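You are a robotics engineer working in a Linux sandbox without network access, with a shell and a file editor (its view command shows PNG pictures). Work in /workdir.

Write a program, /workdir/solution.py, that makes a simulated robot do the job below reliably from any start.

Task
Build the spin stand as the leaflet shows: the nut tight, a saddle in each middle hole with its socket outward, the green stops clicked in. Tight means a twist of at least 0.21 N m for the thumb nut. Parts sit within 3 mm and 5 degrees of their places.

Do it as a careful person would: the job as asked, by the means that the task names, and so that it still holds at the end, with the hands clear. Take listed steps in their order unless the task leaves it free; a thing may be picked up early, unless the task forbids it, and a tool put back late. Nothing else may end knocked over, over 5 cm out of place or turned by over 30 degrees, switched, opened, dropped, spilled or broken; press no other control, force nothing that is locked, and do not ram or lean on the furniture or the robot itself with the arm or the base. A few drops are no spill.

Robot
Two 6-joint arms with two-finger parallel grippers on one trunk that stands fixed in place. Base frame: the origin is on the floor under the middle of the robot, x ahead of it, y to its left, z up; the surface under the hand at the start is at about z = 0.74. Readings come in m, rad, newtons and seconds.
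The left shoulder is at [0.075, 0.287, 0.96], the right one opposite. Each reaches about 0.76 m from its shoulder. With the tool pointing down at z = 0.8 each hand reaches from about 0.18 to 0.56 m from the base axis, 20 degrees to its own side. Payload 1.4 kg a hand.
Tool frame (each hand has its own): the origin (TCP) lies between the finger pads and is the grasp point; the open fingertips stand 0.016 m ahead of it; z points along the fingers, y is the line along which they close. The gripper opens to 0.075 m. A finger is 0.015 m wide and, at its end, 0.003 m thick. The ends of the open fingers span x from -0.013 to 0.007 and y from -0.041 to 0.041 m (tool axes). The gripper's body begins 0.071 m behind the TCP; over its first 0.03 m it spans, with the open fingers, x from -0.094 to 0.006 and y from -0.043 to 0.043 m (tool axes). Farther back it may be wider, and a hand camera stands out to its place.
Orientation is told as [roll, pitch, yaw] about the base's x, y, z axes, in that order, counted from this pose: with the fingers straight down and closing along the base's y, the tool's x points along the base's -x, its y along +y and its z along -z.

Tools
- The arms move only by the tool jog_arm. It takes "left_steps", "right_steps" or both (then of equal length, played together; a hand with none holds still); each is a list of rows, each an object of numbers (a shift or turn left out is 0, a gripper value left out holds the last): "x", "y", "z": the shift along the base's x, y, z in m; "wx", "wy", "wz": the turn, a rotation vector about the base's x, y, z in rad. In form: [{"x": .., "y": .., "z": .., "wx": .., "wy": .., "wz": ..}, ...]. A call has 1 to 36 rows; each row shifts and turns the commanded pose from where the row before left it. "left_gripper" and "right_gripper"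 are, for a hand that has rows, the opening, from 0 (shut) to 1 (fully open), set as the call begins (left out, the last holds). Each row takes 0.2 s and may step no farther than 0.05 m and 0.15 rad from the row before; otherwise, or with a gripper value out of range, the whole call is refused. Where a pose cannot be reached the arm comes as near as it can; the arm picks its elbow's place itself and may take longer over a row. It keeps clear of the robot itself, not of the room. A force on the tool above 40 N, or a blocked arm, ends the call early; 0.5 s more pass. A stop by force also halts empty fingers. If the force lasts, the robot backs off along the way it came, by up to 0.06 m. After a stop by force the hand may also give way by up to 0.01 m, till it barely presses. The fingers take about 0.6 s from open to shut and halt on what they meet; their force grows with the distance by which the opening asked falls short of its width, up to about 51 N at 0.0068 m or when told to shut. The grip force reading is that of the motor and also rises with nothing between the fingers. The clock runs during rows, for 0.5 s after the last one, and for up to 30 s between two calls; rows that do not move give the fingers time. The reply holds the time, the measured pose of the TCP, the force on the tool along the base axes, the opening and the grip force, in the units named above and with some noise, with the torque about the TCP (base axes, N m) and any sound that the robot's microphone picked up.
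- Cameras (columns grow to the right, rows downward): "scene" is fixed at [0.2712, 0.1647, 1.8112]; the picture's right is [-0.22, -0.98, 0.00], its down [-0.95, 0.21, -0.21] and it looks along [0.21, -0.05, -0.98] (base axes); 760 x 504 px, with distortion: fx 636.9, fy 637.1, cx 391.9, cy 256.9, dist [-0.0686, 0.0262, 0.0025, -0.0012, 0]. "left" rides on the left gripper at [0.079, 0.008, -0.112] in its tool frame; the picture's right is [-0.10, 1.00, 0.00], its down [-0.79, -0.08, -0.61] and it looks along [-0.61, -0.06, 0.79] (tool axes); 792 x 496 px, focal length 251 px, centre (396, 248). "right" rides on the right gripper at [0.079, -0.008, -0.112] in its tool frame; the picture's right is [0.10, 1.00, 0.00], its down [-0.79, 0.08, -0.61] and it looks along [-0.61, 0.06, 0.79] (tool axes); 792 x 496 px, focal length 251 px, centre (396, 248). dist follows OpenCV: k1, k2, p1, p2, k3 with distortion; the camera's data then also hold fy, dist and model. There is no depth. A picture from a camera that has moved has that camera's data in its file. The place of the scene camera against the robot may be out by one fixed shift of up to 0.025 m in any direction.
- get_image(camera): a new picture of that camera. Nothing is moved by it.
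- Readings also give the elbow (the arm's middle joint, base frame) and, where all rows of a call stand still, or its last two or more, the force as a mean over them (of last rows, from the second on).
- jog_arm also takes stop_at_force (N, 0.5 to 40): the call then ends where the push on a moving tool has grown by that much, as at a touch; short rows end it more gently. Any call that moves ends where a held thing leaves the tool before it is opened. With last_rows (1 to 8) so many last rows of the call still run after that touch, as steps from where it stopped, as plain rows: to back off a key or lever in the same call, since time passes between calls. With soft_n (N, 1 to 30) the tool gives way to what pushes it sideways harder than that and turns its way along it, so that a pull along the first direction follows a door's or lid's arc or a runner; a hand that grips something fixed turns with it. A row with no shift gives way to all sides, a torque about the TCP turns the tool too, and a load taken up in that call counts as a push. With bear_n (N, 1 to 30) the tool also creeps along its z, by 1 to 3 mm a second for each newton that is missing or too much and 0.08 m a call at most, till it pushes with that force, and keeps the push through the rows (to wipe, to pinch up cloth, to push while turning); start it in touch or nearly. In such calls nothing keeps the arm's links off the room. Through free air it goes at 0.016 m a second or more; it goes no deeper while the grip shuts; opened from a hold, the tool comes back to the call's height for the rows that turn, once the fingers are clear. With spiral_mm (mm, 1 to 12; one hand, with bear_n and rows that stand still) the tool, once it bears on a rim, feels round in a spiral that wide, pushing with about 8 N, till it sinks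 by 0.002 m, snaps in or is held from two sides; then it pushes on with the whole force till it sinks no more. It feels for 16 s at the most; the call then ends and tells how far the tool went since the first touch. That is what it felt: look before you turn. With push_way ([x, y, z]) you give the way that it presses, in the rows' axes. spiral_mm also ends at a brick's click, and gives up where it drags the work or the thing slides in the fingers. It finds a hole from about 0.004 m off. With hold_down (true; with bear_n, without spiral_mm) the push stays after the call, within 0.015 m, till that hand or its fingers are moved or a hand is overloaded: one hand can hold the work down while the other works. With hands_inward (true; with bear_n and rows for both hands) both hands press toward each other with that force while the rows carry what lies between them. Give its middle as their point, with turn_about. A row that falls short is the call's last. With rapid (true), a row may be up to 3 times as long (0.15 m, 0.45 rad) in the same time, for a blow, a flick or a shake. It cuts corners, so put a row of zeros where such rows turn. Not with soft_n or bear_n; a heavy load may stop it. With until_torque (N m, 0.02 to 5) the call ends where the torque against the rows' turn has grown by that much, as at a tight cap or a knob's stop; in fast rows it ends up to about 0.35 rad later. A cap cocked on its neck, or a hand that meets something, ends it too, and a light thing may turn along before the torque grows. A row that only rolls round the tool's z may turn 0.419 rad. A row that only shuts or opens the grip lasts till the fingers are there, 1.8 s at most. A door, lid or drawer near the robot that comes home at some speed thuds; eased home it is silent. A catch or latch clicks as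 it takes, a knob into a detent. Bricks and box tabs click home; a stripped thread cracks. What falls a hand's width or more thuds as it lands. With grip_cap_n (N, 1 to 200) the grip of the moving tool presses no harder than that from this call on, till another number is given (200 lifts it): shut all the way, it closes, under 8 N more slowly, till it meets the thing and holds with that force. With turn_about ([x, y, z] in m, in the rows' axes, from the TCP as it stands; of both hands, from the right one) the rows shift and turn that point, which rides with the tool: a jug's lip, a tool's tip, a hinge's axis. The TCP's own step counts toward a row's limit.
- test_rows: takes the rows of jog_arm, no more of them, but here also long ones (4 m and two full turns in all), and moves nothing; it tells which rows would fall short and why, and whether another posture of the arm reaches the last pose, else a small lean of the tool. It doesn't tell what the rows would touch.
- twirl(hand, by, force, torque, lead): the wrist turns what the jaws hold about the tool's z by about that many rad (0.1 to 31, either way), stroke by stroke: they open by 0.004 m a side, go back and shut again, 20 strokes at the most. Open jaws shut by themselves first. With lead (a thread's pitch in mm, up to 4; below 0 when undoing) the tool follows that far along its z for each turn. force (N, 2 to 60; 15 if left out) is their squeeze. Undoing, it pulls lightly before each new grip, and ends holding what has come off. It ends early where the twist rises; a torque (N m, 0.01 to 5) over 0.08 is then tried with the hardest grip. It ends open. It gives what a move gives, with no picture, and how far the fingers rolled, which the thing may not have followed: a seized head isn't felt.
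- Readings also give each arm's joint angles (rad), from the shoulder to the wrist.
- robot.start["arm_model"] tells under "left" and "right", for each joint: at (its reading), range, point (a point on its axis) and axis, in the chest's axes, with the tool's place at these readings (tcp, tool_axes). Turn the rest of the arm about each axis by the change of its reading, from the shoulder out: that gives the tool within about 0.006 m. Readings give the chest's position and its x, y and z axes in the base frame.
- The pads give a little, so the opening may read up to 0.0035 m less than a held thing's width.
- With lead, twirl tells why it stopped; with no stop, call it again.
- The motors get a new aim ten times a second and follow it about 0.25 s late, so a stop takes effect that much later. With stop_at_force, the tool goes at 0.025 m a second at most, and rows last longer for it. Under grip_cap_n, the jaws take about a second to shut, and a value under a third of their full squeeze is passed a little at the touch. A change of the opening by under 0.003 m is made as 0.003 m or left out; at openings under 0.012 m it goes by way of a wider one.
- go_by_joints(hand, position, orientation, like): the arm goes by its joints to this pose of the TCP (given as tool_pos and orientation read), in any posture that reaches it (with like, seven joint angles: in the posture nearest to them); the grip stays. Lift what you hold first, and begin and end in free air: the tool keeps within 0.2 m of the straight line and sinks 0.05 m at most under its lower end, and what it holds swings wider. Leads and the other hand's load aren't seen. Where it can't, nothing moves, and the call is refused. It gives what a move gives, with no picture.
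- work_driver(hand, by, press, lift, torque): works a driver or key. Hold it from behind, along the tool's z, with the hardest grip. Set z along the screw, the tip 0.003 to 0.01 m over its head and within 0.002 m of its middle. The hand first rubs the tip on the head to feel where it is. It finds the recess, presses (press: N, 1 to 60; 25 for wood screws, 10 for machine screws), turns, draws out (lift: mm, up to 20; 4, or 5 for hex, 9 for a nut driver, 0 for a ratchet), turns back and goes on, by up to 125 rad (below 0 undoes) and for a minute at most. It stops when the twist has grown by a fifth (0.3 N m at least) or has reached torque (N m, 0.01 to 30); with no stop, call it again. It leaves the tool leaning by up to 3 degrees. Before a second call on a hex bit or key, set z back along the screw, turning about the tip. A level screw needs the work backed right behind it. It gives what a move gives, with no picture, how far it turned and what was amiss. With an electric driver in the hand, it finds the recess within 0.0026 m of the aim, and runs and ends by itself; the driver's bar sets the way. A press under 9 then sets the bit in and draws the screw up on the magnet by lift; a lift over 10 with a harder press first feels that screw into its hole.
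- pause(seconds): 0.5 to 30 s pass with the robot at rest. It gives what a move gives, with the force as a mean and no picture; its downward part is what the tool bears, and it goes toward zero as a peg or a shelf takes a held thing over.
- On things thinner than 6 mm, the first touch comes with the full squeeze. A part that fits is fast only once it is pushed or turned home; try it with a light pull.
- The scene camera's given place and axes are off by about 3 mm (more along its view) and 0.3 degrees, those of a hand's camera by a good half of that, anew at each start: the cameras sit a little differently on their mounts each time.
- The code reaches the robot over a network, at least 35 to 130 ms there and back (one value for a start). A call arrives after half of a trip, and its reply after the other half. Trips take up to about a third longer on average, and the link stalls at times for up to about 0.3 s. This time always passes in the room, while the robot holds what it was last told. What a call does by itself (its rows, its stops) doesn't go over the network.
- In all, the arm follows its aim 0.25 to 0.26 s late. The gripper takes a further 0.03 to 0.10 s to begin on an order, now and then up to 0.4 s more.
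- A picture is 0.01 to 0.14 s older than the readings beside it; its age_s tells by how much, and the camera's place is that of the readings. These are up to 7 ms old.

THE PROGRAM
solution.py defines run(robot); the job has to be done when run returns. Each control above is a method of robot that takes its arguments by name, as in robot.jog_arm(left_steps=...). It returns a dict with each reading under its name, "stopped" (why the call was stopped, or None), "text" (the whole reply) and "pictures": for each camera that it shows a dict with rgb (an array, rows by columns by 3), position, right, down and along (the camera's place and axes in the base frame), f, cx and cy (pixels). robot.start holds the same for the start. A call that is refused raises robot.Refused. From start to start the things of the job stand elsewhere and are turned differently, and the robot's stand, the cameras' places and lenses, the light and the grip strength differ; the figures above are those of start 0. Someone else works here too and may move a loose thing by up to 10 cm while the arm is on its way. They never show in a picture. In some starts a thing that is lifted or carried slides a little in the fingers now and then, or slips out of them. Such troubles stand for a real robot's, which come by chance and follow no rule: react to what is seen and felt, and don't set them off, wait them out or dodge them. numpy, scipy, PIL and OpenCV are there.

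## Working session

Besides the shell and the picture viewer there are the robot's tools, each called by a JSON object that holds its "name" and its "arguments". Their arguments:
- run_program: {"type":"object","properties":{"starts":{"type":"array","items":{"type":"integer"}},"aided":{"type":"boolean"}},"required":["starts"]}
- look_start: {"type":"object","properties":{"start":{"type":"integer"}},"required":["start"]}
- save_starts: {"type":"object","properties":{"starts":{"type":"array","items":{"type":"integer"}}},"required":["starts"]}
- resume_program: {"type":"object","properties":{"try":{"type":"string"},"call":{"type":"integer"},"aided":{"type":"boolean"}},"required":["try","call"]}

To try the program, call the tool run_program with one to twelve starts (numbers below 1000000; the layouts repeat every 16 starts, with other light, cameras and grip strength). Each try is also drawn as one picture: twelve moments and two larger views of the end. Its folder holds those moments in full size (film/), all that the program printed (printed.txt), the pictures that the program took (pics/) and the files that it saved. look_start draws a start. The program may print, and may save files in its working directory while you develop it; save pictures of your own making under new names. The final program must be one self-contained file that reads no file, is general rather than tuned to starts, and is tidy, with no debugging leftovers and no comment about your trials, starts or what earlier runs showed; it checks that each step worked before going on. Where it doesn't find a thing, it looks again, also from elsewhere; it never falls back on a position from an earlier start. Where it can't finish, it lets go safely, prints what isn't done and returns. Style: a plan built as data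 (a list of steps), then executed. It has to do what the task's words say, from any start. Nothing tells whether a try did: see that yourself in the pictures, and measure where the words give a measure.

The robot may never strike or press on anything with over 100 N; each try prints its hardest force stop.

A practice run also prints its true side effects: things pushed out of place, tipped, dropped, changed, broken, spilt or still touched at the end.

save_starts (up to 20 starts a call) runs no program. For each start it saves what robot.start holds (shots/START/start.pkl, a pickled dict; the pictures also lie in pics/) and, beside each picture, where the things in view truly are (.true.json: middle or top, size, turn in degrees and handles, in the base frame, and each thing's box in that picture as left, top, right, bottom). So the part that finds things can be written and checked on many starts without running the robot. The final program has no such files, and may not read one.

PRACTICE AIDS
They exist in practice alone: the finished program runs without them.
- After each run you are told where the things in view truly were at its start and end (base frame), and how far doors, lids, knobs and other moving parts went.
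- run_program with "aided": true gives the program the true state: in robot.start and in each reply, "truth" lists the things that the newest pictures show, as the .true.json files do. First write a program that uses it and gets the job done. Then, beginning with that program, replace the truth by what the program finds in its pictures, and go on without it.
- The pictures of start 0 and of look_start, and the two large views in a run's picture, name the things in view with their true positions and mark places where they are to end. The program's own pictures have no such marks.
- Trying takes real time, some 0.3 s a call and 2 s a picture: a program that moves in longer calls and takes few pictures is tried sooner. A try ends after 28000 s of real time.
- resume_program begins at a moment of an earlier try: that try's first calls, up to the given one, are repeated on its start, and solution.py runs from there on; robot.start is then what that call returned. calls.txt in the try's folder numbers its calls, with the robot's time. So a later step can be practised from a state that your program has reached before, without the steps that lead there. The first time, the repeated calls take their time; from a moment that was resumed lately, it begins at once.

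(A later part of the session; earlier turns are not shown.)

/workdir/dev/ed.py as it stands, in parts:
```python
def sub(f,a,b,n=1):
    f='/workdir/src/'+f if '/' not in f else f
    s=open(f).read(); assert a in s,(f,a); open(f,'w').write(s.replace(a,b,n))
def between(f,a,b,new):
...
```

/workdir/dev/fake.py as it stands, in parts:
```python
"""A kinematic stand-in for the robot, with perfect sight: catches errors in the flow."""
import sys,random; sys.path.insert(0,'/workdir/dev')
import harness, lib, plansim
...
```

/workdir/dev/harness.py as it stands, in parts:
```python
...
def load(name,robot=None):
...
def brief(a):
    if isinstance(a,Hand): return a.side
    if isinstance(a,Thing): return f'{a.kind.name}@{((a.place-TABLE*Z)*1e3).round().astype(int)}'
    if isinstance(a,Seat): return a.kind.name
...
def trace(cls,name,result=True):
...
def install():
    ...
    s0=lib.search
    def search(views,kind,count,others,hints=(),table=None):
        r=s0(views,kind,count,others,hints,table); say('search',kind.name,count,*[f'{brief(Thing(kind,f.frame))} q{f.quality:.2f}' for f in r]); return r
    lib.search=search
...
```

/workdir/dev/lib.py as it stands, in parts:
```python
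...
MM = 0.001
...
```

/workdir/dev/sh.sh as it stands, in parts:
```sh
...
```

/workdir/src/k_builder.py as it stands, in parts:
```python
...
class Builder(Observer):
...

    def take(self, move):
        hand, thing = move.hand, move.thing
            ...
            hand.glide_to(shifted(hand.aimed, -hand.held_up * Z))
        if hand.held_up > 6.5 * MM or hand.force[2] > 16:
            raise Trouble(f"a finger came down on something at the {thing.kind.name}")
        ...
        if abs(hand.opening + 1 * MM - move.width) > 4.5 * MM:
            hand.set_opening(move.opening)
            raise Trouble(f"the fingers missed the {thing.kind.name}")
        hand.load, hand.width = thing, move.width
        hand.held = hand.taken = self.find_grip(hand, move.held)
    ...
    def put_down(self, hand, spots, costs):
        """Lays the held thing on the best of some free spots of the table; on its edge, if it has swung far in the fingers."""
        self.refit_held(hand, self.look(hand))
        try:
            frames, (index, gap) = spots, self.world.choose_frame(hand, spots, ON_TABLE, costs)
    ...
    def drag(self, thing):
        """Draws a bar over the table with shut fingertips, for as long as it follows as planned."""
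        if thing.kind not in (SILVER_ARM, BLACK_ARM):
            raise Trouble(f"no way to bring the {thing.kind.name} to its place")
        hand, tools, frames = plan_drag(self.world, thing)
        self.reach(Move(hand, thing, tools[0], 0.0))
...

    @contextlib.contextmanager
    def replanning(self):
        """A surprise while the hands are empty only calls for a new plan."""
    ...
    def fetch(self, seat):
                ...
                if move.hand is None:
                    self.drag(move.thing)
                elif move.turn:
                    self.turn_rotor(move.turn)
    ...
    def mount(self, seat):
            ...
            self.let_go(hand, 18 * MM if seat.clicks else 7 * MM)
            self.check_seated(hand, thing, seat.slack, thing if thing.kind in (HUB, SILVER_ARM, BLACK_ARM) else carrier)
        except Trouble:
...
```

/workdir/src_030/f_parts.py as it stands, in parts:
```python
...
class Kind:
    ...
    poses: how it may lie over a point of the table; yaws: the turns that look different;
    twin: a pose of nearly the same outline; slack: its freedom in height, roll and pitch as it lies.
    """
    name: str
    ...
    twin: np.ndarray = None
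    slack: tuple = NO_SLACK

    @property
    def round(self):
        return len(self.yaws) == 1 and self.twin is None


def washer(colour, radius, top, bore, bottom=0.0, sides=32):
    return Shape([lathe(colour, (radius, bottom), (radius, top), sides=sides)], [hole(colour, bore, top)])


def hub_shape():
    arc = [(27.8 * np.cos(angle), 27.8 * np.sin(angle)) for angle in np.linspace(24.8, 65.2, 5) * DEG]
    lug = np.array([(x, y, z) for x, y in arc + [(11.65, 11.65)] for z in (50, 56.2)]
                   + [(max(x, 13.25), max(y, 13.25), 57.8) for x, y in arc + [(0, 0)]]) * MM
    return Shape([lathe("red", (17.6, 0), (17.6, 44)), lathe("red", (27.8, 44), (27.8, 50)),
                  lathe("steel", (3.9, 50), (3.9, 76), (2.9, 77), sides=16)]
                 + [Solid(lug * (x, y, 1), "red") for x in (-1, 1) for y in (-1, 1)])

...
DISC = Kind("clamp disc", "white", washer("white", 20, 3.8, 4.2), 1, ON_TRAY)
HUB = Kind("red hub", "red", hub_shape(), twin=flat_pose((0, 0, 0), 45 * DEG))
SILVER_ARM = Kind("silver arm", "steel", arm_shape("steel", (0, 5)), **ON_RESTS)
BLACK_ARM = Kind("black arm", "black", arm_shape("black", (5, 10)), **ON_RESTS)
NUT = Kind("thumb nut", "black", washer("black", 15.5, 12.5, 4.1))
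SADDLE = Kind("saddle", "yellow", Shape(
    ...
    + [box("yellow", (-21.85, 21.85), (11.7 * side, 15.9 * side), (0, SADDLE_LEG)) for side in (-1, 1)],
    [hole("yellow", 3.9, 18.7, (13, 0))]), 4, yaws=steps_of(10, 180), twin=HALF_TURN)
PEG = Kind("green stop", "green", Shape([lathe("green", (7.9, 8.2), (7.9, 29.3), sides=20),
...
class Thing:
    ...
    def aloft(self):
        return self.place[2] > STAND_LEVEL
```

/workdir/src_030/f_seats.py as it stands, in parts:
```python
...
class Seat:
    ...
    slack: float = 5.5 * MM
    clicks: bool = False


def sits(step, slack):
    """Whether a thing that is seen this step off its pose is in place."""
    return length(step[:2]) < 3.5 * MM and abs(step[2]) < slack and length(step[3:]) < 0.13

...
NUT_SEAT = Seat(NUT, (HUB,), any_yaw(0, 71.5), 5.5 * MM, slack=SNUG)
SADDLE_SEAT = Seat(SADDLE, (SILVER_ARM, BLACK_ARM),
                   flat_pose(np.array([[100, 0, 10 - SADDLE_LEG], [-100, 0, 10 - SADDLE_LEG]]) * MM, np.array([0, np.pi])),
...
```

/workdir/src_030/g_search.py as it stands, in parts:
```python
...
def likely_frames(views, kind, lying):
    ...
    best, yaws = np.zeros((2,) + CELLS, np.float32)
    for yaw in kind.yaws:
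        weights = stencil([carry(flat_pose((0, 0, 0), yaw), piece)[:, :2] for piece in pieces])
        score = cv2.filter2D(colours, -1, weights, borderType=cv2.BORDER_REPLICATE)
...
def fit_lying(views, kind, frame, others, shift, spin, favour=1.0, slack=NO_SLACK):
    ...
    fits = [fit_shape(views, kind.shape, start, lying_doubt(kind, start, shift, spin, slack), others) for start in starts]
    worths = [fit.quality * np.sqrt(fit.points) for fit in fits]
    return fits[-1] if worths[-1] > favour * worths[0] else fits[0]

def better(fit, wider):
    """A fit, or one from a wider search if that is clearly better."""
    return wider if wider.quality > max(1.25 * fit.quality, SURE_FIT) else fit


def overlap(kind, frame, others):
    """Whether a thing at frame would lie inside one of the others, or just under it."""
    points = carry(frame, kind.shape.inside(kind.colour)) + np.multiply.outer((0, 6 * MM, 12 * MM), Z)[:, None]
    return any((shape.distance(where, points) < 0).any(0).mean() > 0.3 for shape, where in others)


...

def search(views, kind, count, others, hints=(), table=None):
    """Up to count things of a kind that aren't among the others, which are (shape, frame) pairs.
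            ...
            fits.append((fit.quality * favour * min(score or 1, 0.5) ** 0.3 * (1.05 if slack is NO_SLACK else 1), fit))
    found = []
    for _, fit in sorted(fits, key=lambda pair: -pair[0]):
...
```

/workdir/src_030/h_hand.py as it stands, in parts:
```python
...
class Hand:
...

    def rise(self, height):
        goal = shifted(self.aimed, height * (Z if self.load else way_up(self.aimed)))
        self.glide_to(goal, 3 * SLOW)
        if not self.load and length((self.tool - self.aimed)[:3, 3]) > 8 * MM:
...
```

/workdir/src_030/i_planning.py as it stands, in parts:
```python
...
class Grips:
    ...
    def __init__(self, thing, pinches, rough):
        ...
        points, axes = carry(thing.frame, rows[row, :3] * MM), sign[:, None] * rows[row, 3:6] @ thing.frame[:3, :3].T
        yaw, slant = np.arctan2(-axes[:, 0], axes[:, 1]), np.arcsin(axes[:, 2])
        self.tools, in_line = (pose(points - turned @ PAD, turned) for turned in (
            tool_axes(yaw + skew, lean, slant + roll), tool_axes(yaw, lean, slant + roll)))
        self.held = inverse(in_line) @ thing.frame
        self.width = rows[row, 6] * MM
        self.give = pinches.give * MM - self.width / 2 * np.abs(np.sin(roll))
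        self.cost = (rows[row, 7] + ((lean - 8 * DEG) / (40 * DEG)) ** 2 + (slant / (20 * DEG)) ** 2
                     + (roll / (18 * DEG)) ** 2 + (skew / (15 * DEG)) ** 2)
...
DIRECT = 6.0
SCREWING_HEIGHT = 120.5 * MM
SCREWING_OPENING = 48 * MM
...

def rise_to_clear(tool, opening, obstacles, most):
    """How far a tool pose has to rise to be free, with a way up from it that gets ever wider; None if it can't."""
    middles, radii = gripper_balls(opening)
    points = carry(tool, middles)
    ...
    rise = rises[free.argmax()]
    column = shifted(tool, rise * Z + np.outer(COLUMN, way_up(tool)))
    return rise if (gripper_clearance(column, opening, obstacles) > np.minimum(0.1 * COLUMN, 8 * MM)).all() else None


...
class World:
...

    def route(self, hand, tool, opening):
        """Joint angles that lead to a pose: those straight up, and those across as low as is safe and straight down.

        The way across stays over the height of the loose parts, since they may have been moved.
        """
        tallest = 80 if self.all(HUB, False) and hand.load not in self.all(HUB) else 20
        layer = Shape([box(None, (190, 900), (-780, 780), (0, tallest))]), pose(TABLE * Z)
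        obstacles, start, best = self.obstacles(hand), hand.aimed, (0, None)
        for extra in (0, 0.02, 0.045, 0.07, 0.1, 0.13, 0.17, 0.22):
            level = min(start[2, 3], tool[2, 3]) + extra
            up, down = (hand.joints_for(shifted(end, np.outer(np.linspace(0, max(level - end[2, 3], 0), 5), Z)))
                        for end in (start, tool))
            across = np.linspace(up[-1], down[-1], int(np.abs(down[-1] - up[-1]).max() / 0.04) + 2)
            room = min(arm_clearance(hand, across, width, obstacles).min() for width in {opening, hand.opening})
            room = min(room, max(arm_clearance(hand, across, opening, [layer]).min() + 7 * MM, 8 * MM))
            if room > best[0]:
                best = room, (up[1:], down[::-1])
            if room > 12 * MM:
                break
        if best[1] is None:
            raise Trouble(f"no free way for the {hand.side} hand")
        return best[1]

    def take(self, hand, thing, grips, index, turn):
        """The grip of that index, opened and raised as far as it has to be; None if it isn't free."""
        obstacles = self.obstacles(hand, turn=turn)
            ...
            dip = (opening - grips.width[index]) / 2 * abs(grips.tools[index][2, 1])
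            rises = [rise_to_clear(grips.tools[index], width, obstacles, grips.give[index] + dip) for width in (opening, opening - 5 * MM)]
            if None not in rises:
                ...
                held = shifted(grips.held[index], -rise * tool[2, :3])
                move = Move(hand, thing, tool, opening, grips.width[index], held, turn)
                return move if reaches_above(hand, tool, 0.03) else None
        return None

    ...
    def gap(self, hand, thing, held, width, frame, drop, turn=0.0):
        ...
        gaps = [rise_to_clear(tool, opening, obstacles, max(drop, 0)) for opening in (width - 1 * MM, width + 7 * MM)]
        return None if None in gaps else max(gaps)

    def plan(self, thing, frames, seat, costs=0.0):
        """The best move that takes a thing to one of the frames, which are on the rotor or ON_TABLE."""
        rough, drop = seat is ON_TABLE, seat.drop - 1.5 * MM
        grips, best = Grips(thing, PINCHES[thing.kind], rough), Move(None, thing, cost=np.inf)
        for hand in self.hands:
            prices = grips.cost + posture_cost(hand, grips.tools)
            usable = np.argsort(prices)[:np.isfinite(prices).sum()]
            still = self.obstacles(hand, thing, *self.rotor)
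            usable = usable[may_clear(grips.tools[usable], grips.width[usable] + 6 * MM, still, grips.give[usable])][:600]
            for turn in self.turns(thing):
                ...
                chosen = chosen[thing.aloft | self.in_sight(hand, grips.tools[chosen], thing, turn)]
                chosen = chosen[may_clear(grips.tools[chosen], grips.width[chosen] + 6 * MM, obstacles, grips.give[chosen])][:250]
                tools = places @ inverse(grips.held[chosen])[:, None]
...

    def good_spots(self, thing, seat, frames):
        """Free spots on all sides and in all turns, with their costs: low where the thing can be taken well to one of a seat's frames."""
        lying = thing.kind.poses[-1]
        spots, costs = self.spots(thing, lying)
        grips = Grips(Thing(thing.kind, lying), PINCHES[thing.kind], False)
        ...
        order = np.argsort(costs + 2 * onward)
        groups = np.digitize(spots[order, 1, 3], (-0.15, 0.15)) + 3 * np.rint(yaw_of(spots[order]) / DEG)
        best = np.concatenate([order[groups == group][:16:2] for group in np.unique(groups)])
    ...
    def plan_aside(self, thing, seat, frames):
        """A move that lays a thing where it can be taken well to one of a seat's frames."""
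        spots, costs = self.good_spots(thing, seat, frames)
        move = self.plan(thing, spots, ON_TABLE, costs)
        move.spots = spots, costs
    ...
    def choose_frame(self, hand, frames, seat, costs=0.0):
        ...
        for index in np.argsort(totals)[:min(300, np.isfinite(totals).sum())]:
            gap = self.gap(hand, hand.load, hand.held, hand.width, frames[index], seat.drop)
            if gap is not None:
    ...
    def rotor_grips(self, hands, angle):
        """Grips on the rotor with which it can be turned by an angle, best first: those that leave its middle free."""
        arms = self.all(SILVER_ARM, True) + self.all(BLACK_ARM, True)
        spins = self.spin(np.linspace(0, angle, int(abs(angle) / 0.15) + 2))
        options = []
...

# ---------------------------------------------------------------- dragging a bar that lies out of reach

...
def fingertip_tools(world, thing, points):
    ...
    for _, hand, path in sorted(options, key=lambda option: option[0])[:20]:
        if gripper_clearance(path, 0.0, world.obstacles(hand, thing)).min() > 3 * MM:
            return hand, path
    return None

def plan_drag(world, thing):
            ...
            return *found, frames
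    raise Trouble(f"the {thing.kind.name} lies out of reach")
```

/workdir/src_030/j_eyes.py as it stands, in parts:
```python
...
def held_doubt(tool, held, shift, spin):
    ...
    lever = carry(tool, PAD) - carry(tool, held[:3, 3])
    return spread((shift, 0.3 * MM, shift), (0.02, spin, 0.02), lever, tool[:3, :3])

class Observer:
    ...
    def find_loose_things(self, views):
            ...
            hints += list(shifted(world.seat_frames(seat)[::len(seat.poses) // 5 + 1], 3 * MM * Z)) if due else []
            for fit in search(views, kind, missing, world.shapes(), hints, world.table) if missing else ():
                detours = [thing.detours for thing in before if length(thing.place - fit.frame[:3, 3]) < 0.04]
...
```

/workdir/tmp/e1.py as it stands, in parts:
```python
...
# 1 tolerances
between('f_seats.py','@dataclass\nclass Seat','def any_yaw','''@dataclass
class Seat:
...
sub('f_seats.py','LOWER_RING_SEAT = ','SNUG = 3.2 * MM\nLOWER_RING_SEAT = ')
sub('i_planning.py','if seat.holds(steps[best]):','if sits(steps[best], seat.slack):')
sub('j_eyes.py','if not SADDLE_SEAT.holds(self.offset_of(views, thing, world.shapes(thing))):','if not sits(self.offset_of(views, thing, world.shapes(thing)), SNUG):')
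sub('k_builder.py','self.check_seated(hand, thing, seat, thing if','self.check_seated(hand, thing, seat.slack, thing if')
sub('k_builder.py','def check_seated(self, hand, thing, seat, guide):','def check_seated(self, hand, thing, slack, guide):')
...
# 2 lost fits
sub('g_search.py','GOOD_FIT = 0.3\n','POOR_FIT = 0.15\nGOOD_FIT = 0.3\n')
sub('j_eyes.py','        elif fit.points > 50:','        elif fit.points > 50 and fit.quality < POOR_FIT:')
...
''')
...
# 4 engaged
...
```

```bash
cd /workdir && dev/sh.sh 030_start51 229 237 1 | grep " H " | cut -c1-130; echo; dev/sh.sh 030_start53 340 354 1 | grep -v "sink\| lk " | cut -c1-130 | tail -17; echo; dev/sh.sh 030_start61 386 397 1 | grep -v "sink\| lk " | cut -c1-130 | tail -17; echo; dev/sh.sh 030_start62 321 329 1 | grep -v "sink\| lk " | cut -c1-130 | tail -22
```

```text
 229 H black arm q0.85 n330 d[-0.1 -0.0 0.1]mm [0.1 0.2 0.2]deg
 229 H black arm q0.86 n330 d[-0.1 -0.1 0.1]mm [0.0 0.1 0.2]deg
 231 H black arm q0.87 n330 d[-0.1 -0.0 0.1]mm [0.0 0.1 0.2]deg
 231 H black arm q0.86 n330 d[-0.1 -0.0 0.1]mm [0.0 0.1 0.2]deg
 233 H black arm q0.86 n330 d[-0.1 -0.0 0.1]mm [0.1 0.2 0.2]deg
 233 H black arm q0.86 n330 d[-0.1 -0.1 0.2]mm [0.1 0.2 0.2]deg
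 235 H black arm q0.77 n320 d[0.0 -0.8 -1.3]mm [-1.9 0.9 -0.4]deg
 235 H black arm q0.85 n318 d[-0.3 -0.7 -4.4]mm [-2.9 1.8 -0.2]deg
 237 H black arm q0.79 n316 d[0.1 -0.7 -1.3]mm [-1.8 1.0 -0.4]deg
 237 H black arm q0.86 n318 d[-0.3 -0.6 -4.5]mm [-2.9 1.8 -0.2]deg

 346 slip_on right [495.8 94.3 139.6] y50 l36 r-0 black arm silver arm@[511 113 94] [0.0 0.0 -740.0] y-90 l180 r0 0.007
 347 glide r rows7 trail[1.0 1.7 3.4] F[0.1 -0.4 2.6] open21.5
 348 glide r rows4 trail[4.3 4.5 6.9] F[2.2 2.0 6.8] open21.5
 349 glide r rows4 trail[4.2 4.0 12.0] F[-1.2 -1.6 13.6] open21.5
 350 H black arm q0.85 n304 d[-0.1 -0.2 0.1]mm [-0.1 -0.0 0.1]deg
 350 H black arm q0.86 n306 d[-0.1 -0.2 0.1]mm [-0.1 -0.0 0.1]deg
 350 C silver arm q0.58 n425 d[-0.2 0.4 0.1]mm [0.1 0.1 0.0]deg
 351 slip_on.feel_down r rows2 trail[-21.0 8.3 5.1] F[-0.9 -0.8 4.8] open21.5
 352 slip_on.feel_down r rows6 trail[0.0 0.0 0.0] F[0.7 -0.5 -0.1] open21.5 stopped=stopped in row 4 (right hand): the force on th
 353 H black arm q0.85 n304 d[-0.1 -0.1 0.1]mm [-0.1 -0.0 0.1]deg
 353 H black arm q0.84 n302 d[0.0 -0.0 0.0]mm [0.0 0.1 0.1]deg
 353 C silver arm q0.57 n441 d[-0.3 0.3 0.8]mm [-0.1 -0.2 -0.0]deg
 353 -> False
 354 glide r rows15 trail[-0.7 -0.5 -0.1] F[-7.7 -6.8 -2.2] open21.5
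 354 SURPRISE the black arm has missed its place
 354 set_down right black arm silver arm@[511 113 94] [0.0 0.0 -740.0] y-90 l180 r0 0.007 0
 354 go right [495.6 94.6 150.8] y50 l36 r-0 0.0215

 390 -> [452.5 137.9 139.3] y58 l36 r-1
 390 slip_on right [452.5 137.9 139.3] y58 l36 r-1 black arm silver arm@[465 159 94] [0.0 0.0 -740.0] y-90 l180 r0 0.0075
 391 glide r rows7 trail[1.4 0.8 3.3] F[-1.2 -0.8 0.4] open21.4
 392 glide r rows5 trail[4.2 4.3 7.3] F[1.6 2.7 4.9] open21.4
 393 H black arm q0.86 n316 d[-0.1 -0.0 0.0]mm [0.2 0.5 0.2]deg
 393 H black arm q0.87 n317 d[-0.0 -0.0 -0.0]mm [0.2 0.4 0.2]deg
 393 C silver arm q0.70 n426 d[-0.1 -0.0 0.9]mm [-0.0 -0.1 -0.0]deg
 394 slip_on.feel_down r rows2 trail[-6.7 10.6 4.9] F[-0.0 -0.3 4.7] open21.4
 395 slip_on.feel_down r rows6 trail[0.0 0.0 0.0] F[-1.9 -2.1 2.5] open21.4 stopped=stopped in row 3 (right hand): the force on th
 396 H black arm q0.85 n317 d[-0.0 -0.0 -0.0]mm [0.1 0.3 0.2]deg
 396 H black arm q0.86 n318 d[-0.1 -0.0 -0.0]mm [0.1 0.3 0.2]deg
 396 C silver arm q0.71 n432 d[-0.4 0.4 1.0]mm [-0.1 -0.2 -0.0]deg
 396 -> False
 397 glide r rows14 trail[-1.4 -1.5 -2.5] F[-1.8 -0.3 -1.5] open21.4
 397 SURPRISE the black arm has missed its place
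 397 set_down right black arm silver arm@[465 159 94] [0.0 0.0 -740.0] y-90 l180 r0 0.0075 0
 397 go right [452.2 138.2 150.3] y58 l36 r0 0.0214

 322 -> [452.0 41.3 138.9] y74 l24 r-0
 322 slip_on right [452.0 41.3 138.9] y74 l24 r-0 black arm silver arm@[458 62 93] [0.0 0.0 -740.0] y90 l180 r0 0.0085
 323 glide r rows7 trail[-0.3 0.1 0.8] F[-5.9 -5.4 -1.6] open21.8
 324 glide r rows4 trail[0.2 0.0 2.4] F[-1.1 0.5 1.0] open21.8
 325 glide r rows3 trail[0.4 -0.3 2.9] F[-0.3 -0.1 0.5] open21.8
 326 H black arm q0.80 n308 d[-0.4 -0.9 0.4]mm [0.1 0.1 0.3]deg
 326 H black arm q0.80 n307 d[-0.4 -1.0 0.5]mm [-0.0 -0.1 0.3]deg
 326 C silver arm q0.74 n439 d[-0.2 -0.1 1.4]mm [0.0 -0.1 -0.0]deg
 326 -> True
 326 let_go right 0.007
 327 let_go.set_opening r rows1 trail[1.5 1.3 1.7] F[-2.3 -1.7 0.4] open28.9
 328 glide r rows5 trail[5.4 3.8 -0.5] F[-0.5 -0.3 -2.4] open28.9
 328 check_seated right black arm@[458 62 93] 0.004 black arm@[458 62 93]
 329 C black arm q0.63 n293 d[0.2 3.2 0.2]mm [0.2 -0.1 0.2]deg
 329 offset_of . black arm@[458 63 93] .
 329 fit fit_mounted black arm q0.73 n300 d[0.7 -1.6 7.2]mm [-1.2 0.5 0.3]deg
 329 fit fit_mounted black arm q0.74 n300 d[0.7 -1.8 0.8]mm [-1.2 0.4 0.2]deg
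 329 -> [0.7 -1.6 7.2]mm [-1.2 0.5 0.3]deg
 329 TROUBLE the black arm doesn't sit right
 329 === state t2 at call 329 cpu 100
 329 === step 0 freeing the hands
 329 free_hands
```

```bash
cd /workdir && python3 - <<'E'
import glob,re,numpy as np,collections
tot=0
for f in sorted(glob.glob('runs/0[23]*/trace.txt')):
    if f<'runs/029': continue
    by=collections.defaultdict(list)
    for l in open(f):
        m=re.search(r'fit fit_held ([a-z ]+) q(\S+) n(\d+) d(.*)',l)
        if m: by[int(l.split()[0])].append((m.group(1),float(m.group(2)),int(m.group(3)),m.group(4)))
    for c,v in by.items():
        if len(v)<2: continue
        tot+=1; a,b=v[:2]
        old=b[1]>max(1.25*a[1],.39); new=b[1]>max(a[1]+min(.25*a[1],1.1/np.sqrt(b[2]+1)),.39)
        if new and not old: print(f[5:-10],c,a[0],a[1],a[2],b[1],b[2],re.sub(' +',' ',b[3]))
print(tot)
E
```

```text
029_start32 41 bearing ring 0.56 120 0.67 110 [0.1 0.2 1.2]mm [-4.1 -1.8 0.1]deg
029_start32 45 bearing ring 0.61 120 0.73 95 [-0.0 0.1 0.3]mm [ 0.6 -0.2 0.1]deg
029_start32 148 ball cage 0.51 109 0.62 103 [ 1.2 0.9 -0.2]mm [-0.9 1.6 -0.0]deg
029_start34 120 ball cage 0.52 111 0.65 111 [-1.2 -0.6 1.5]mm [-1.7 3.2 0.2]deg
029_start34 126 ball cage 0.48 111 0.6 112 [-2.8 -1.1 2.6]mm [-1.9 4.1 0.2]deg
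029_start34 159 bearing ring 0.52 117 0.63 105 [-0.3 -1.0 -0.5]mm [ 8.2 -3.3 -0.2]deg
029_start34 297 black arm 0.48 397 0.59 421 [ 5.3 3.7 -11.7]mm [-1.0 -0.3 0.4]deg
029_start44 50 bearing ring 0.58 102 0.71 88 [-1.2 1.1 0.7]mm [ 7.2 11.3 0.1]deg
030_start51 235 black arm 0.77 320 0.85 318 [-0.3 -0.7 -4.4]mm [-2.9 1.8 -0.2]deg
030_start51 237 black arm 0.79 316 0.86 318 [-0.3 -0.6 -4.5]mm [-2.9 1.8 -0.2]deg
030_start51 245 black arm 0.77 317 0.85 316 [-0.3 -0.6 -4.4]mm [-2.8 1.8 -0.2]deg
030_start51 247 black arm 0.79 320 0.87 317 [-0.3 -0.6 -4.4]mm [-2.8 1.7 -0.2]deg
030_start51 249 black arm 0.77 318 0.85 317 [-0.2 -0.4 -4.4]mm [-2.7 1.9 -0.2]deg
030_start51 251 black arm 0.77 319 0.85 317 [-0.3 -0.5 -4.4]mm [-2.7 1.9 -0.2]deg
030_start51 253 black arm 0.78 320 0.86 317 [-0.2 -0.5 -4.4]mm [-2.8 1.8 -0.2]deg
030_start56 192 silver arm 0.74 315 0.82 318 [-0.2 0.1 -3.1]mm [0.6 2.2 0.2]deg
030_start58 289 black arm 0.67 304 0.82 298 [5.9 2.3 0.6]mm [-0.0 0.2 0.3]deg
030_start58 291 black arm 0.7 304 0.82 298 [5.8 2.6 0.5]mm [-0.1 0.1 0.3]deg
030_start58 293 black arm 0.71 307 0.83 299 [5.8 2.4 0.7]mm [-0.1 0.2 0.3]deg
030_start58 295 black arm 0.69 306 0.81 298 [5.8 2.4 0.7]mm [0.0 0.2 0.3]deg
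030_start58 298 black arm 0.69 303 0.82 299 [5.8 2.4 0.7]mm [-0.2 0.2 0.3]deg
030_start58 301 black arm 0.67 304 0.8 299 [5.9 2.4 0.4]mm [-0.0 0.2 0.3]deg
030_start58 304 black arm 0.72 304 0.85 298 [5.8 2.4 0.6]mm [-0.1 0.1 0.3]deg
030_start58 306 black arm 0.72 306 0.82 300 [5.8 2.6 0.5]mm [-0.1 0.1 0.3]deg
030_start58 308 black arm 0.69 307 0.81 299 [5.8 2.4 0.9]mm [-0.1 0.2 0.3]deg
030_start58 310 black arm 0.69 305 0.82 299 [5.8 2.5 0.6]mm [0.0 0.2 0.3]deg
030_start58 313 black arm 0.68 305 0.82 298 [5.8 2.4 0.8]mm [-0.2 0.1 0.3]deg
030_start58 316 black arm 0.68 305 0.82 298 [5.8 2.3 0.7]mm [-0.2 0.1 0.4]deg
030_start58 319 black arm 0.69 306 0.82 298 [5.9 2.4 0.6]mm [-0.1 0.1 0.3]deg
030_start58 321 black arm 0.71 304 0.81 300 [5.8 2.6 0.3]mm [-0.1 0.1 0.3]deg
030_start58 323 black arm 0.69 304 0.8 301 [5.8 2.4 0.6]mm [-0.1 0.2 0.3]deg
030_start58 325 black arm 0.69 306 0.78 302 [5.8 2.3 0.7]mm [-0.4 0.1 0.4]deg
030_start58 328 black arm 0.68 307 0.82 298 [5.8 2.4 0.7]mm [-0.2 0.1 0.4]deg
030_start58 331 black arm 0.66 306 0.8 300 [5.9 2.3 0.8]mm [-0.2 -0.0 0.4]deg
030_start58 334 black arm 0.7 306 0.8 298 [5.9 2.3 0.6]mm [0.1 0.1 0.3]deg
030_start58 336 black arm 0.7 306 0.82 299 [5.8 2.5 0.5]mm [-0.1 0.1 0.3]deg
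030_start58 338 black arm 0.7 306 0.82 300 [5.8 2.4 0.7]mm [-0.1 0.1 0.3]deg
030_start58 340 black arm 0.7 306 0.8 301 [5.9 2.4 0.7]mm [-0.2 0.1 0.4]deg
030_start58 342 black arm 0.7 305 0.82 299 [5.8 2.4 0.8]mm [-0.1 0.1 0.4]deg
030_start58 344 black arm 0.69 308 0.83 297 [5.9 2.4 0.5]mm [-0.2 0.0 0.4]deg
030_start58 346 black arm 0.7 305 0.81 302 [5.8 2.3 0.7]mm [-0.2 0.1 0.4]deg
030_start58 348 black arm 0.68 304 0.81 299 [5.9 2.4 0.7]mm [0.1 0.1 0.3]deg
030_start58 350 black arm 0.67 307 0.79 295 [5.9 2.4 0.7]mm [-0.1 0.1 0.4]deg
030_start62 419 clamp disc 0.7 104 0.81 102 [ 0.0 0.3 -0.2]mm [-1.1 1.0 0.0]deg
1557
```

```bash
cd /workdir && cat > tmp/e.py <<'E'
import sys; sys.path.insert(0,'/workdir/dev')
from ed import *
S='/workdir/src/'
# --- better, below-table fits, leaflet margin, upsets in the search
f=S+'g_search.py'
sub(f,'''    return wider if wider.quality > max(1.25 * fit.quality, SURE_FIT) else fit
''','''    gain = wider.quality * min(wider.points, fit.points) - fit.quality * fit.points
    clear = wider.quality > 1.25 * fit.quality or gain > 1.1 * np.sqrt(fit.points)
    return wider if clear and wider.quality > SURE_FIT else fit
''')
sub(f,'''    worths = [fit.quality * np.sqrt(fit.points) for fit in fits]
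''','''    for fit in fits:
        fit.quality *= np.interp(carry(fit.frame, kind.shape.middle)[2] - TABLE, (0, 2 * MM), (0.3, 1))
    worths = [fit.quality * np.sqrt(fit.points) for fit in fits]
''')
sub(f,'''    """Whether a thing at frame would lie inside one of the others, or just under it."""
    points = carry(frame, kind.shape.inside(kind.colour)) + np.multiply.outer((0, 6 * MM, 12 * MM), Z)[:, None]
    return any((shape.distance(where, points) < 0).any(0).mean() > 0.3 for shape, where in others)
''','''    """Whether a thing at frame would lie inside one of the others, just under it, or at the leaflet's foot."""
    points = carry(frame, kind.shape.inside(kind.colour)) + np.multiply.outer((0, 6 * MM, 12 * MM), Z)[:, None]
    return any((shape.distance(where, points) < (shape is LEAFLET.shape) * 7 * MM).any(0).mean() > 0.3
               for shape, where in others)
''')
sub(f,'''    for yaw in kind.yaws:
        weights''','''    for yaw in kind.yaws_of(lying):
        weights''')
between(f,'def search(views','    found = []','''def search(views, kind, count, others, hints=(), table=None, upset=False):
    """Up to count things of a kind that aren't among the others, which are (shape, frame) pairs.

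    hints are poses to be tried besides those that the colours suggest on the table; upset allows for things that have fallen over.
    """
    poses = kind.poses + kind.upsets * upset
    guesses = [(score, frame) for lying in poses for score, frame in likely_frames(views, kind, lying)
               if not overlap(kind, frame, others) and (table is None or table.distance(frame[:3, 3]) < 20 * MM)]
    guesses = sorted(guesses, key=lambda guess: -guess[0])[:(count + 2) * len(poses)]
    guesses = [guess for guess in guesses if guess[0] > 0.3 * guesses[0][0]]
    fits = []
    for score, frame in guesses + [(None, frame) for frame in hints if not overlap(kind, frame, others)]:
        chosen, favour, aloft = best_views(views, kind.shape, frame, 4), 1.0 if score else 1.15, frame[2, 3] > STAND_LEVEL
        spin = 0.2 if len(kind.yaws_of(frame)) == 1 or aloft else np.diff(kind.yaws_of(frame))[0]
        slack = (4 * MM, 0.06, 0.06) if aloft else kind.slack if kind is LEAFLET or frame[2, 3] > TABLE + 2 * MM else NO_SLACK
        fit = fit_lying(chosen, kind, frame, others, 25 * MM if kind is LEAFLET else 3 * MM, spin, favour, slack)
        fit = fit_lying(chosen, kind, fit.frame, others, 1.5 * MM, spin / 2, favour, np.divide(slack, 2))
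        odds = favour * (1.05 if slack is NO_SLACK else 1) * (0.87 if kind.is_upset(frame) else 1)
        if fit.quality > (SURE_FIT if aloft else GOOD_FIT):
            fits.append((fit.quality * odds * min(score or 1, 0.5) ** 0.3, fit))
''')
# --- kinds
f=S+'f_parts.py'
sub(f,'''    twin: a pose of nearly the same outline; slack: its freedom in height, roll and pitch as it lies.
''','''    twin: a pose of nearly the same outline; slack: its freedom in height, roll and pitch as it lies;
    tips: the turns (degrees) by which it may have fallen over.
''')
sub(f,'''    slack: tuple = NO_SLACK

''','''    slack: tuple = NO_SLACK
    tips: tuple = ()

''')
sub(f,'''        return len(self.yaws) == 1 and self.twin is None
''','''        return len(self.yaws) == 1 and self.twin is None

    @property
    def upsets(self):
        """The poses in which it lies when it has fallen over."""
        turns = [turn(tip * DEG) for tip in self.tips]
        return tuple(pose(-np.r_[axes[:2] @ self.shape.middle, (self.shape.corners @ axes[2]).min()], axes) for axes in turns)

    def is_upset(self, frame):
        return bool(self.tips) and frame[2, 2] < 0.7

    def yaws_of(self, frame):
        return steps_of(15, 360) if len(self.yaws) == 1 and self.is_upset(frame) else self.yaws
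''')
sub(f,'''twin=flat_pose((0, 0, 0), 45 * DEG))''','''twin=flat_pose((0, 0, 0), 45 * DEG), tips=(77 * Y,))''')
sub(f,'''4, yaws=steps_of(10, 180), twin=HALF_TURN)''','''4, yaws=steps_of(10, 180), twin=HALF_TURN,
    tips=(90 * X, -90 * X, 90 * Y, -90 * Y, 180 * X))''')
sub(f,'''        return self.place[2] > STAND_LEVEL
''','''        return self.place[2] > STAND_LEVEL

    @property
    def upset(self):
        return self.kind.is_upset(self.frame)
''')
sub(f,'''NUT = Kind("thumb nut"''','''ARMS = (SILVER_ARM, BLACK_ARM)
NUT = Kind("thumb nut"''')
f=S+'f_seats.py'
sub(f,'''    clicks: bool = False

''','''    clicks: bool = False

    def drop_of(self, thing):
        return 11 * MM if self.kind is None and thing.kind in ARMS else self.drop

''')
sub(f,'(SADDLE, (SILVER_ARM, BLACK_ARM),','(SADDLE, ARMS,')
# --- hand
f=S+'h_hand.py'
sub(f,'''    def rise(self, height):
        goal = shifted(self.aimed, height * (Z if self.load else way_up(self.aimed)))
''','''    def way_up(self, tool):
        return Z if self.load else way_up(tool)

    def rise(self, height):
        goal = shifted(self.aimed, height * self.way_up(self.aimed))
''')
# --- planning
f=S+'i_planning.py'
sub(f,'''        yaw, slant = np.arctan2(-axes[:, 0], axes[:, 1]), np.arcsin(axes[:, 2])
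''','''        yaw, slant = np.arctan2(-axes[:, 0], axes[:, 1]), np.arcsin(axes[:, 2])
        self.width, self.give = rows[row, 6] * MM, pinches.give * MM
        points[:, 2] -= self.width / 2 * np.abs(np.sin(roll))
''')
sub(f,'''        self.width = rows[row, 6] * MM
        self.give = pinches.give * MM - self.width / 2 * np.abs(np.sin(roll))
''','')
sub(f,'grips.give[index] + dip','grips.give + dip'); sub(f,'still, grips.give[usable])','still, grips.give)'); sub(f,'obstacles, grips.give[chosen])','obstacles, grips.give)')
sub(f,'''def rise_to_clear(tool, opening, obstacles, most):
    """How far a tool pose has to rise to be free, with a way up from it that gets ever wider; None if it can't."""
''','''def leaves_freely(tool, way, opening, obstacles):
    """Whether the gripper gets ever more room as it rises that way."""
    column = shifted(tool, np.outer(COLUMN, way))
    return (gripper_clearance(column, opening, obstacles) > np.minimum(0.1 * COLUMN, 8 * MM)).all()


def lifts_freely(tool, opening, obstacles):
    """Whether a tool that leaves freely along its fingers also does so straight up, as it does with a load."""
    return abs(tool[2, 1]) < 0.02 or leaves_freely(tool, Z, opening, obstacles)


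def rise_to_clear(tool, opening, obstacles, most):
    """How far a tool pose has to rise to be free, and to leave freely along its fingers; None if it can't."""
''')
sub(f,'''    column = shifted(tool, rise * Z + np.outer(COLUMN, way_up(tool)))
    return rise if (gripper_clearance(column, opening, obstacles) > np.minimum(0.1 * COLUMN, 8 * MM)).all() else None
''','''    return rise if leaves_freely(shifted(tool, rise * Z), way_up(tool), opening, obstacles) else None
''')
between(f,'    def route(self','    def take(self','''    def route(self, hand, tool, opening):
        """Joint angles that lead to a pose: those up, and those across as low as is safe and down.

        The way across stays over the height of the loose parts, since they may have been moved. If need be, it is bowed.
        """
        tallest = 80 if self.all(HUB, False) and hand.load not in self.all(HUB) else 20
        layer = Shape([box(None, (190, 900), (-780, 780), (0, tallest))]), pose(TABLE * Z)
        obstacles, start, best = self.obstacles(hand), hand.aimed, (0, None)
        for bow, extra in itertools.product(BOWS, (0, 0.02, 0.045, 0.07, 0.1, 0.13, 0.17, 0.22)):
            if best[0] > (5 * MM if bow.any() else 12 * MM):
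                break
            level = min(start[2, 3], tool[2, 3]) + extra
            up, down = (hand.joints_for(shifted(end, np.outer(np.linspace(0, max(level - end[2, 3], 0), 5), hand.way_up(end))))
                        for end in (start, tool))
            part = np.linspace(0, 1, int((np.abs(down[-1] - up[-1]) + 2 * np.abs(bow)).max() / 0.04) + 2)[:, None]
            across = up[-1] + part * (down[-1] - up[-1]) + np.sin(np.pi * part) * bow
            room = min(arm_clearance(hand, across, width, obstacles).min() for width in {opening, hand.opening})
            room = min(room, max(arm_clearance(hand, across, opening, [layer]).min() + 7 * MM, 8 * MM))
            if room > best[0]:
                best = room, (up[1:], [*across[1:], *down[-2::-1]])
        if best[1] is None:
            raise Trouble(f"no free way for the {hand.side} hand")
        return best[1]

''')
sub(f,'''SCREWING_HEIGHT =''','''BOWS = np.random.default_rng(0).normal(0, 0.3, (16, 6)) * (np.arange(16) > 0)[:, None]
SCREWING_HEIGHT =''')
sub(f,'''                move = Move(hand, thing, tool, opening, grips.width[index], held, turn)
                return move if reaches_above(hand, tool, 0.03) else None
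''','''                free = lifts_freely(tool, grips.width[index], self.obstacles(hand, thing, turn=turn))
                move = Move(hand, thing, tool, opening, grips.width[index], held, turn)
                return move if free and reaches_above(hand, tool, 0.03) else None
''')
sub(f,'''        return None if None in gaps else max(gaps)
''','''        return None if None in gaps or not lifts_freely(shifted(tool, max(gaps) * Z), width, obstacles) else max(gaps)
''')
sub(f,'''        rough, drop = seat is ON_TABLE, seat.drop - 1.5 * MM
        grips, best = Grips(thing, PINCHES[thing.kind], rough), Move(None, thing, cost=np.inf)
        for hand in self.hands:
''','''        rough, drop = seat is ON_TABLE, seat.drop_of(thing) - 1.5 * MM
        grips, best = Grips(thing, PINCHES[thing.kind], rough), Move(None, thing, cost=np.inf)
        for hand in self.hands if rough or not thing.upset else ():
''')
sub(f,'frames[index], seat.drop)','frames[index], seat.drop_of(hand.load))')
sub(f,'''    def good_spots(self, thing, seat, frames):
        """Free spots on all sides and in all turns, with their costs: low where the thing can be taken well to one of a seat's frames."""
        lying = thing.kind.poses[-1]
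''','''    def good_spots(self, thing, lying, seat, frames):
        """Free spots on all sides and in all turns, with their costs: low where the thing can be taken well to one of a seat's frames."""
''')
sub(f,'np.rint(yaw_of(spots[order]) / DEG)','np.rint(yaw_of(spots[order] @ inverse(lying)) / DEG)')
sub(f,'''        """A move that lays a thing where it can be taken well to one of a seat's frames."""
        spots, costs = self.good_spots(thing, seat, frames)
''','''        """A move that lays a thing where it can be taken well to one of a seat's frames; on its side first, if it is upside down."""
        spots, costs = self.good_spots(thing, thing.kind.poses[-1], seat, frames)
        if thing.upset and thing.frame[2, 2] < -0.7:
            sides = [self.good_spots(thing, lying, ON_TABLE, spots) for lying in thing.kind.upsets if lying[2, 2] > -0.7]
            spots, costs = map(np.concatenate, zip(*sides))
''')
sub(f,'''        arms = self.all(SILVER_ARM, True) + self.all(BLACK_ARM, True)
''','''        arms = [thing for thing in self.rotor if thing.kind in ARMS]
''')
sub(f,'# ---------------------------------------------------------------- dragging a bar that lies out of reach','# ---------------------------------------------------------------- moving a thing that can\'t be taken as it lies')
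sub(f,'''        if gripper_clearance(path, 0.0, world.obstacles(hand, thing)).min() > 3 * MM:
            return hand, path
''','''        obstacles = world.obstacles(hand, thing)
        if gripper_clearance(path, 0.0, obstacles).min() > 3 * MM \\
                and all(leaves_freely(end, way_up(end), 0.0, obstacles) for end in path[[0, -1]]):
            return hand, path
''')
open(f,'a').write('''
def plan_shove(world, thing):
    """A hand and its poses that shove a small thing with shut fingertips, to where it is nearer and has more room."""
    start, radius = np.r_[thing.middle[:2], TABLE + 4 * MM], thing.kind.shape.radius
    ways = (turn(np.outer(steps_of(20, 360), Z)) @ X)[:, None]
    tracks = start + ways * np.linspace(-radius - 10 * MM, 25 * MM, 8)[:, None]
    ahead = start + ways * np.linspace(radius, 25 * MM + 2 * radius, 5)[:, None]
    room = np.min([shape.distance(frame, ahead) for shape, frame in world.shapes(thing)] + [-world.table.distance(ahead)], (0, 2))
    way_out = np.min([length(ahead[:, -1] - shoulder) for shoulder in SHOULDER.values()], 0)
    for index in np.argsort(np.maximum(way_out, 0.5) - 3 * np.minimum(room, 25 * MM))[:(room > 5 * MM).sum()]:
        found = fingertip_tools(world, thing, tracks[index])
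        if found and leaves_freely(found[1][0], way_up(found[1][0]), 0.0, world.shapes()):
            return found
    raise Trouble(f"there is no way to take the {thing.kind.name}")

''')
s=open(f).read(); s=s.replace('''lies out of reach")

\n\ndef plan_shove''','''lies out of reach")\n\n\ndef plan_shove'''); open(f,'w').write(s)
# --- eyes
f=S+'j_eyes.py'
sub(f,'(0.02, spin, 0.02), lever','(max(0.02, spin / 2), spin, 0.02), lever')
sub(f,'hints, world.table) if missing','hints, world.table, self.surveys > 1) if missing')
# --- builder
f=S+'k_builder.py'
sub(f,'if hand.held_up > 6.5 * MM or hand.force[2] > 16:','if hand.held_up > (2.5 if hand.force[2] > 16 else 6.5) * MM:')
sub(f,'''            hand.set_opening(move.opening)
            raise Trouble(f"the fingers missed''','''            hand.set_opening(move.opening)
            self.world.things.remove(thing)
            raise Trouble(f"the fingers missed''')
sub(f,'''        if thing.kind not in (SILVER_ARM, BLACK_ARM):
            raise Trouble(f"no way to bring the {thing.kind.name} to its place")
''','')
sub(f,'''    @contextlib.contextmanager
    def replanning''','''    def shove(self, thing):
        """Pushes a small thing some way over the table with shut fingertips, and looks for it anew."""
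        if thing.aloft:
            raise Trouble(f"there is no way to take the {thing.kind.name}")
        hand, tools = plan_shove(self.world, thing)
        self.reach(Move(hand, thing, tools[0], 0.0))
        hand.follow(hand.joints_for(shifted(tools, (hand.aimed - tools[0])[:3, 3])), SLOW)
        hand.rise(30 * MM)
        self.survey()

    @contextlib.contextmanager
    def replanning''')
sub(f,'''                    self.drag(move.thing)
''','''                    (self.drag if move.thing.kind in ARMS else self.shove)(move.thing)
''')
sub(f,'''        """Lays the held thing on the best of some free spots of the table; on its edge, if it has swung far in the fingers."""
        self.refit_held(hand, self.look(hand))
''','''        """Lays the held thing on the best of some free spots, or else where it lay; on its edge, if it has swung far in the fingers."""
        self.refit_held(hand, self.look(hand))
        spots, costs = np.r_[spots, [hand.load.frame]], np.r_[costs, 30]
''')
sub(f,'thing if thing.kind in (HUB, SILVER_ARM, BLACK_ARM) else carrier','thing if thing.kind in (HUB, *ARMS) else carrier')
E
python3 tmp/e.py && sed -i 's/def search(views,kind,count,others,hints=(),table=None):/def search(views,kind,count,others,*a):/; s/r=s0(views,kind,count,others,hints,table)/r=s0(views,kind,count,others,*a)/' dev/harness.py && python3 build.py && tail -32 src/i_planning.py | head -20 && cat dev/resurvey.py dev/fake.py
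```

```text
def plan_drag(world, thing):
    """A hand, its poses and the poses of a bar that it drags to where that can be taken, or nearer to it."""
    room = floor_plan(world, thing)
    handles, poses, free = strokes(thing.frame, room)
    free[:, :-1] &= ~free[:, 1:] | (np.arange(free.shape[1] - 1) % 8 == 0)
    steps, ways = np.nonzero(free.T)
    ends = poses[ways, steps]
    first = np.unique(np.rint(np.c_[ends[:, :2, 3] / (4 * MM, 15 * MM), yaw_of(ends) / 0.04]), axis=0, return_index=True)[1]
    first = np.sort(first)[::len(first) // 1500 + 1]
    worth = ease_of_taking(world.hands, thing.kind, ends[first], room) - 0.25 * STRIDE * steps[first]
    for index in first[np.argsort(-worth)[:min(40, (worth > worth[0]).sum())]]:
        frames = poses[ways[index], :steps[index] + 1]
        found = fingertip_tools(world, thing, carry(frames, (handles[ways[index]] + 10 * MM * Z)[None])[:, 0])
        if found:
            return *found, frames
    raise Trouble(f"the {thing.kind.name} lies out of reach")


def plan_shove(world, thing):
    """A hand and its poses that shove a small thing with shut fingertips, to where it is nearer and has more room."""
"""resurvey.py RUN n : redo the survey after trouble n from its logged pictures"""
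import sys; sys.path.insert(0,'/workdir/dev')
from harness import *
import harness,ov,time
def masked(v,B,n):
    h=[h for h in B.hands if h.side==v.side][0]
    v.gripper=gripper_shape(n['opening']); tool=v.told@inverse(h.errors.eye)
    for solid in v.gripper.solids:
        corners=np.clip(v.pixels(carry(tool,solid.corners)),-3000,3000).astype(np.int32)
        cv2.fillConvexPoly(v.hidden,cv2.convexHull(corners),1)
    v.hidden=cv2.dilate(v.hidden,np.ones((5,5),np.uint8))
    B.map.place(v,h.errors); v.tool=v.pose@inverse(h.errors.eye); return v
def survey_views(run,n):
    B=load(f'/workdir/runs/{run}/state_t{n}.pkl'); E=load(f'/workdir/runs/{run}/state_survey{n}.pkl')
    V,N,F=ov.views(run); calls=[c for c in V if B.call<c<=E.call]
    s=[c for c in calls if V[c][2]['camera']=='scene'][-1]
    sv=View(picture(run,V[s])); E.map.prepare(sv); sv.pose=E.scene_pose
    views=[sv]+[masked(View(picture(run,V[c]),N[c]['side']),E,N[c]) for c in calls if c>s]
    for h in B.hands: h.setbacks=[]; h.load=None; h.busy=False
    B.surveys+=1
    return B,[v for v in views if v.side is None or v.hits]
if __name__=='__main__':
    class R: n=0
    run,n=sys.argv[1:3]
    B,views=survey_views(run,n)
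    G['rec']=R; G['out']=sys.stdout; install()
    b0=[brief(t)+'*'*t.mounted for t in B.world.things]; t=time.time()
    B.review_stand(views); B.find_loose_things(views)
    b1=[brief(t)+'*'*t.mounted for t in B.world.things]; print('mounted before',[b for b in b0 if '*' in b]); print('after',[b for b in b1 if '*' in b],time.time()-t)
"""A kinematic stand-in for the robot, with perfect sight: catches errors in the flow."""
import sys,random; sys.path.insert(0,'/workdir/dev')
import harness, lib, plansim
from harness import *
from plansim import world
class Robot:
    Refused=ValueError
    def __init__(s,start):
        s.start=pickle.load(open(f'/workdir/shots/{start%16}/start.pkl','rb')); s.T={h:read_tool(s.start,h) for h in('left','right')}
        s.o={'left':.075,'right':.075}; s.width=0; s.strokes=0; s.rows=0; s.snap=False
    def jog_arm(s,**k):
        r={'stopped':None,'text':''}
        for h in s.T:
            for row in k.get(h+'_steps',[]):
                st=np.array([row[a] for a in ROW_KEYS]); assert length(st[:3])<=0.05 and length(st[3:])<=0.15,st
                s.T[h]=nudged(s.T[h],st); s.rows+=1
            if h+'_gripper' in k: s.o[h]=k[h+'_gripper']*.075 or s.width
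            r.update({h+'_tool_pos':s.T[h][:3,3],h+'_orientation':Rotation.from_matrix(s.T[h][:3,:3]@TOOL_DOWN).as_euler('xyz'),h+'_opening':s.o[h],h+'_force':[0,0,0],h+'_torque':[0,0,0.5*(s.strokes>3)]})
        if 'until_torque' in k:
            s.strokes+=1
            if s.strokes>3: r['stopped']='torque'
        if s.snap: r['heard']='snap'
        return r
    def get_image(s,**k): return {}
class V: pass
def run(start,noise):
    R=Robot(start); rec=Rec(R); G['rec']=rec; B=Builder(rec); W=world(start); rnd=random.Random(start)
    def look(s,hand):
        rec.get_image(); v=V(); v.tool=hand.tool; v.gripper=None; v.unmasked=lambda:v; v.hits=1; v.place=(hand.tool@hand.errors.eye)[:3,3]; return v
    Observer.look=look
    def fit(views,shape,frame,doubt,others=()):
        if noise and sys._getframe(2).f_code.co_name=='<genexpr>' and shape is SADDLE.shape and sys._getframe(4).f_code.co_name=='plug_in': return Fit(frame,0.5+(frame[2,3]-.83)*20*rnd.random(),100)
        return Fit(frame,0.8,100)
    lib.fit_shape=fit; lib.best_views=lambda v,*a:v
    def survey(s):
        for h in s.hands: s.park(h)
        for h in s.hands: s.tour(h,LOOKOUT_SHIFTS[s.surveys%5]+0.04*Z*bool(s.world.all(HUB,True)))
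        s.surveys+=1
        if not s.world.things: s.world.things,s.world.table=W.things,W.table
    Observer.survey=Builder.survey=survey
    r0=ORIG['reach']
    def reach(s,m): R.width=0; r0(s,m); R.width=m.width or 0
    Builder.reach=reach
    c0=ORIG['click']
    def click(s,*a): R.snap=not noise or rnd.random()<0.5; r=c0(s,*a); R.snap=False; return r
    Builder.click=click
    t=time.process_time(); out=io.StringIO()
    def wrap(skill):
        def f(b,*a):
            try: getattr(b,skill.__name__)(*a)
            except Exception as e:
                if not isinstance(e,Trouble): print(traceback.format_exc()[-600:])
                raise
        return f
    with contextlib.redirect_stdout(out): carry_out(B,[(n,wrap(s),*a) for n,s,*a in PLAN])
    print(start,f'calls {rec.n} rows {R.rows} cpu {time.process_time()-t:.0f}',out.getvalue().replace('\n',' | ')[:900],flush=True)
os.chdir('/workdir/tmp')
ORIG={'reach':Builder.reach,'click':Builder.click}
for a in sys.argv[1:]: run(int(a.rstrip('n')),a.endswith('n'))
```

```bash
cd /workdir && python3 - <<'E'
import sys; sys.path.insert(0,'/workdir/dev')
from ed import *
sub('/workdir/src/g_search.py','np.interp(carry(fit.frame, kind.shape.middle)[2] - TABLE, (0, 2 * MM), (0.3, 1))','np.interp(TABLE - carry(fit.frame, kind.shape.corners)[:, 2].min(), (3 * MM, 7 * MM), (1, 0.3))')
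sub('/workdir/dev/harness.py',"astype(int)}'","astype(int)}'+(f'U{a.frame[2,:3].round().astype(int)}' if a.upset else '')")
E
python3 build.py; grep "=== state" runs/030_start59/trace.txt | tail -22 | awk '{printf "%s:%s ",$4,$7}'; echo; for n in 1 2 3; do python3 dev/resurvey.py 030_start59 $n 2>&1 | grep -E "search saddle|after|Error" | cut -c1-160 | sed 's/.*\] \([0-9.]*\)$/t \1/'; done; python3 dev/resurvey.py 030_start55 4 | grep -E "search (silver|saddle|red)" | cut -c1-200
```

```text
m12:531 m13:560 m14:593 m15:624 t1:674 survey1:708 t2:722 survey2:748 t3:757 survey3:783 t4:792 survey4:818 t5:832 survey5:858 m15:886 m16:967 t6:985 survey6:1011 m15:1037 t7:1044 survey7:1070 m16:1114 
   0 search saddle 2 saddle@[361 -64  96] q0.66 saddle@[ 576 -131   19]U[ 0  0 -1] q0.67
after ['red hub@[460 -49  44]*', 'silver arm@[460 -49  94]*', 'black arm@[460 -49  94]*', 'saddle@[442  49  95]*', 'saddle@[558 -31  94]*', 'green stop@[571 -29
   0 search saddle 1 saddle@[ 592 -134   19]U[ 0  0 -1] q0.63
after ['red hub@[460 -49  44]*', 'silver arm@[460 -49  94]*', 'black arm@[460 -49  94]*', 'saddle@[441  49  95]*', 'saddle@[558 -30  94]*', 'green stop@[571 -28
   0 search saddle 1 saddle@[ 592 -133    1] q0.57
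after ['red hub@[460 -49  44]*', 'silver arm@[460 -49  94]*', 'black arm@[460 -49  94]*', 'saddle@[441  49  95]*', 'saddle@[558 -31  94]*', 'green stop@[571 -28Traceback (most recent call last):
  File "/workdir/dev/resurvey.py", line 25, in <module>
    B,views=survey_views(run,n)
            ~~~~~~~~~~~~^^^^^^^
  File "/workdir/dev/resurvey.py", line 18, in survey_views
    views=[sv]+[masked(View(picture(run,V[c]),N[c]['side']),E,N[c]) for c in calls if c>s]
                                              ~^^^
KeyError: 304
```

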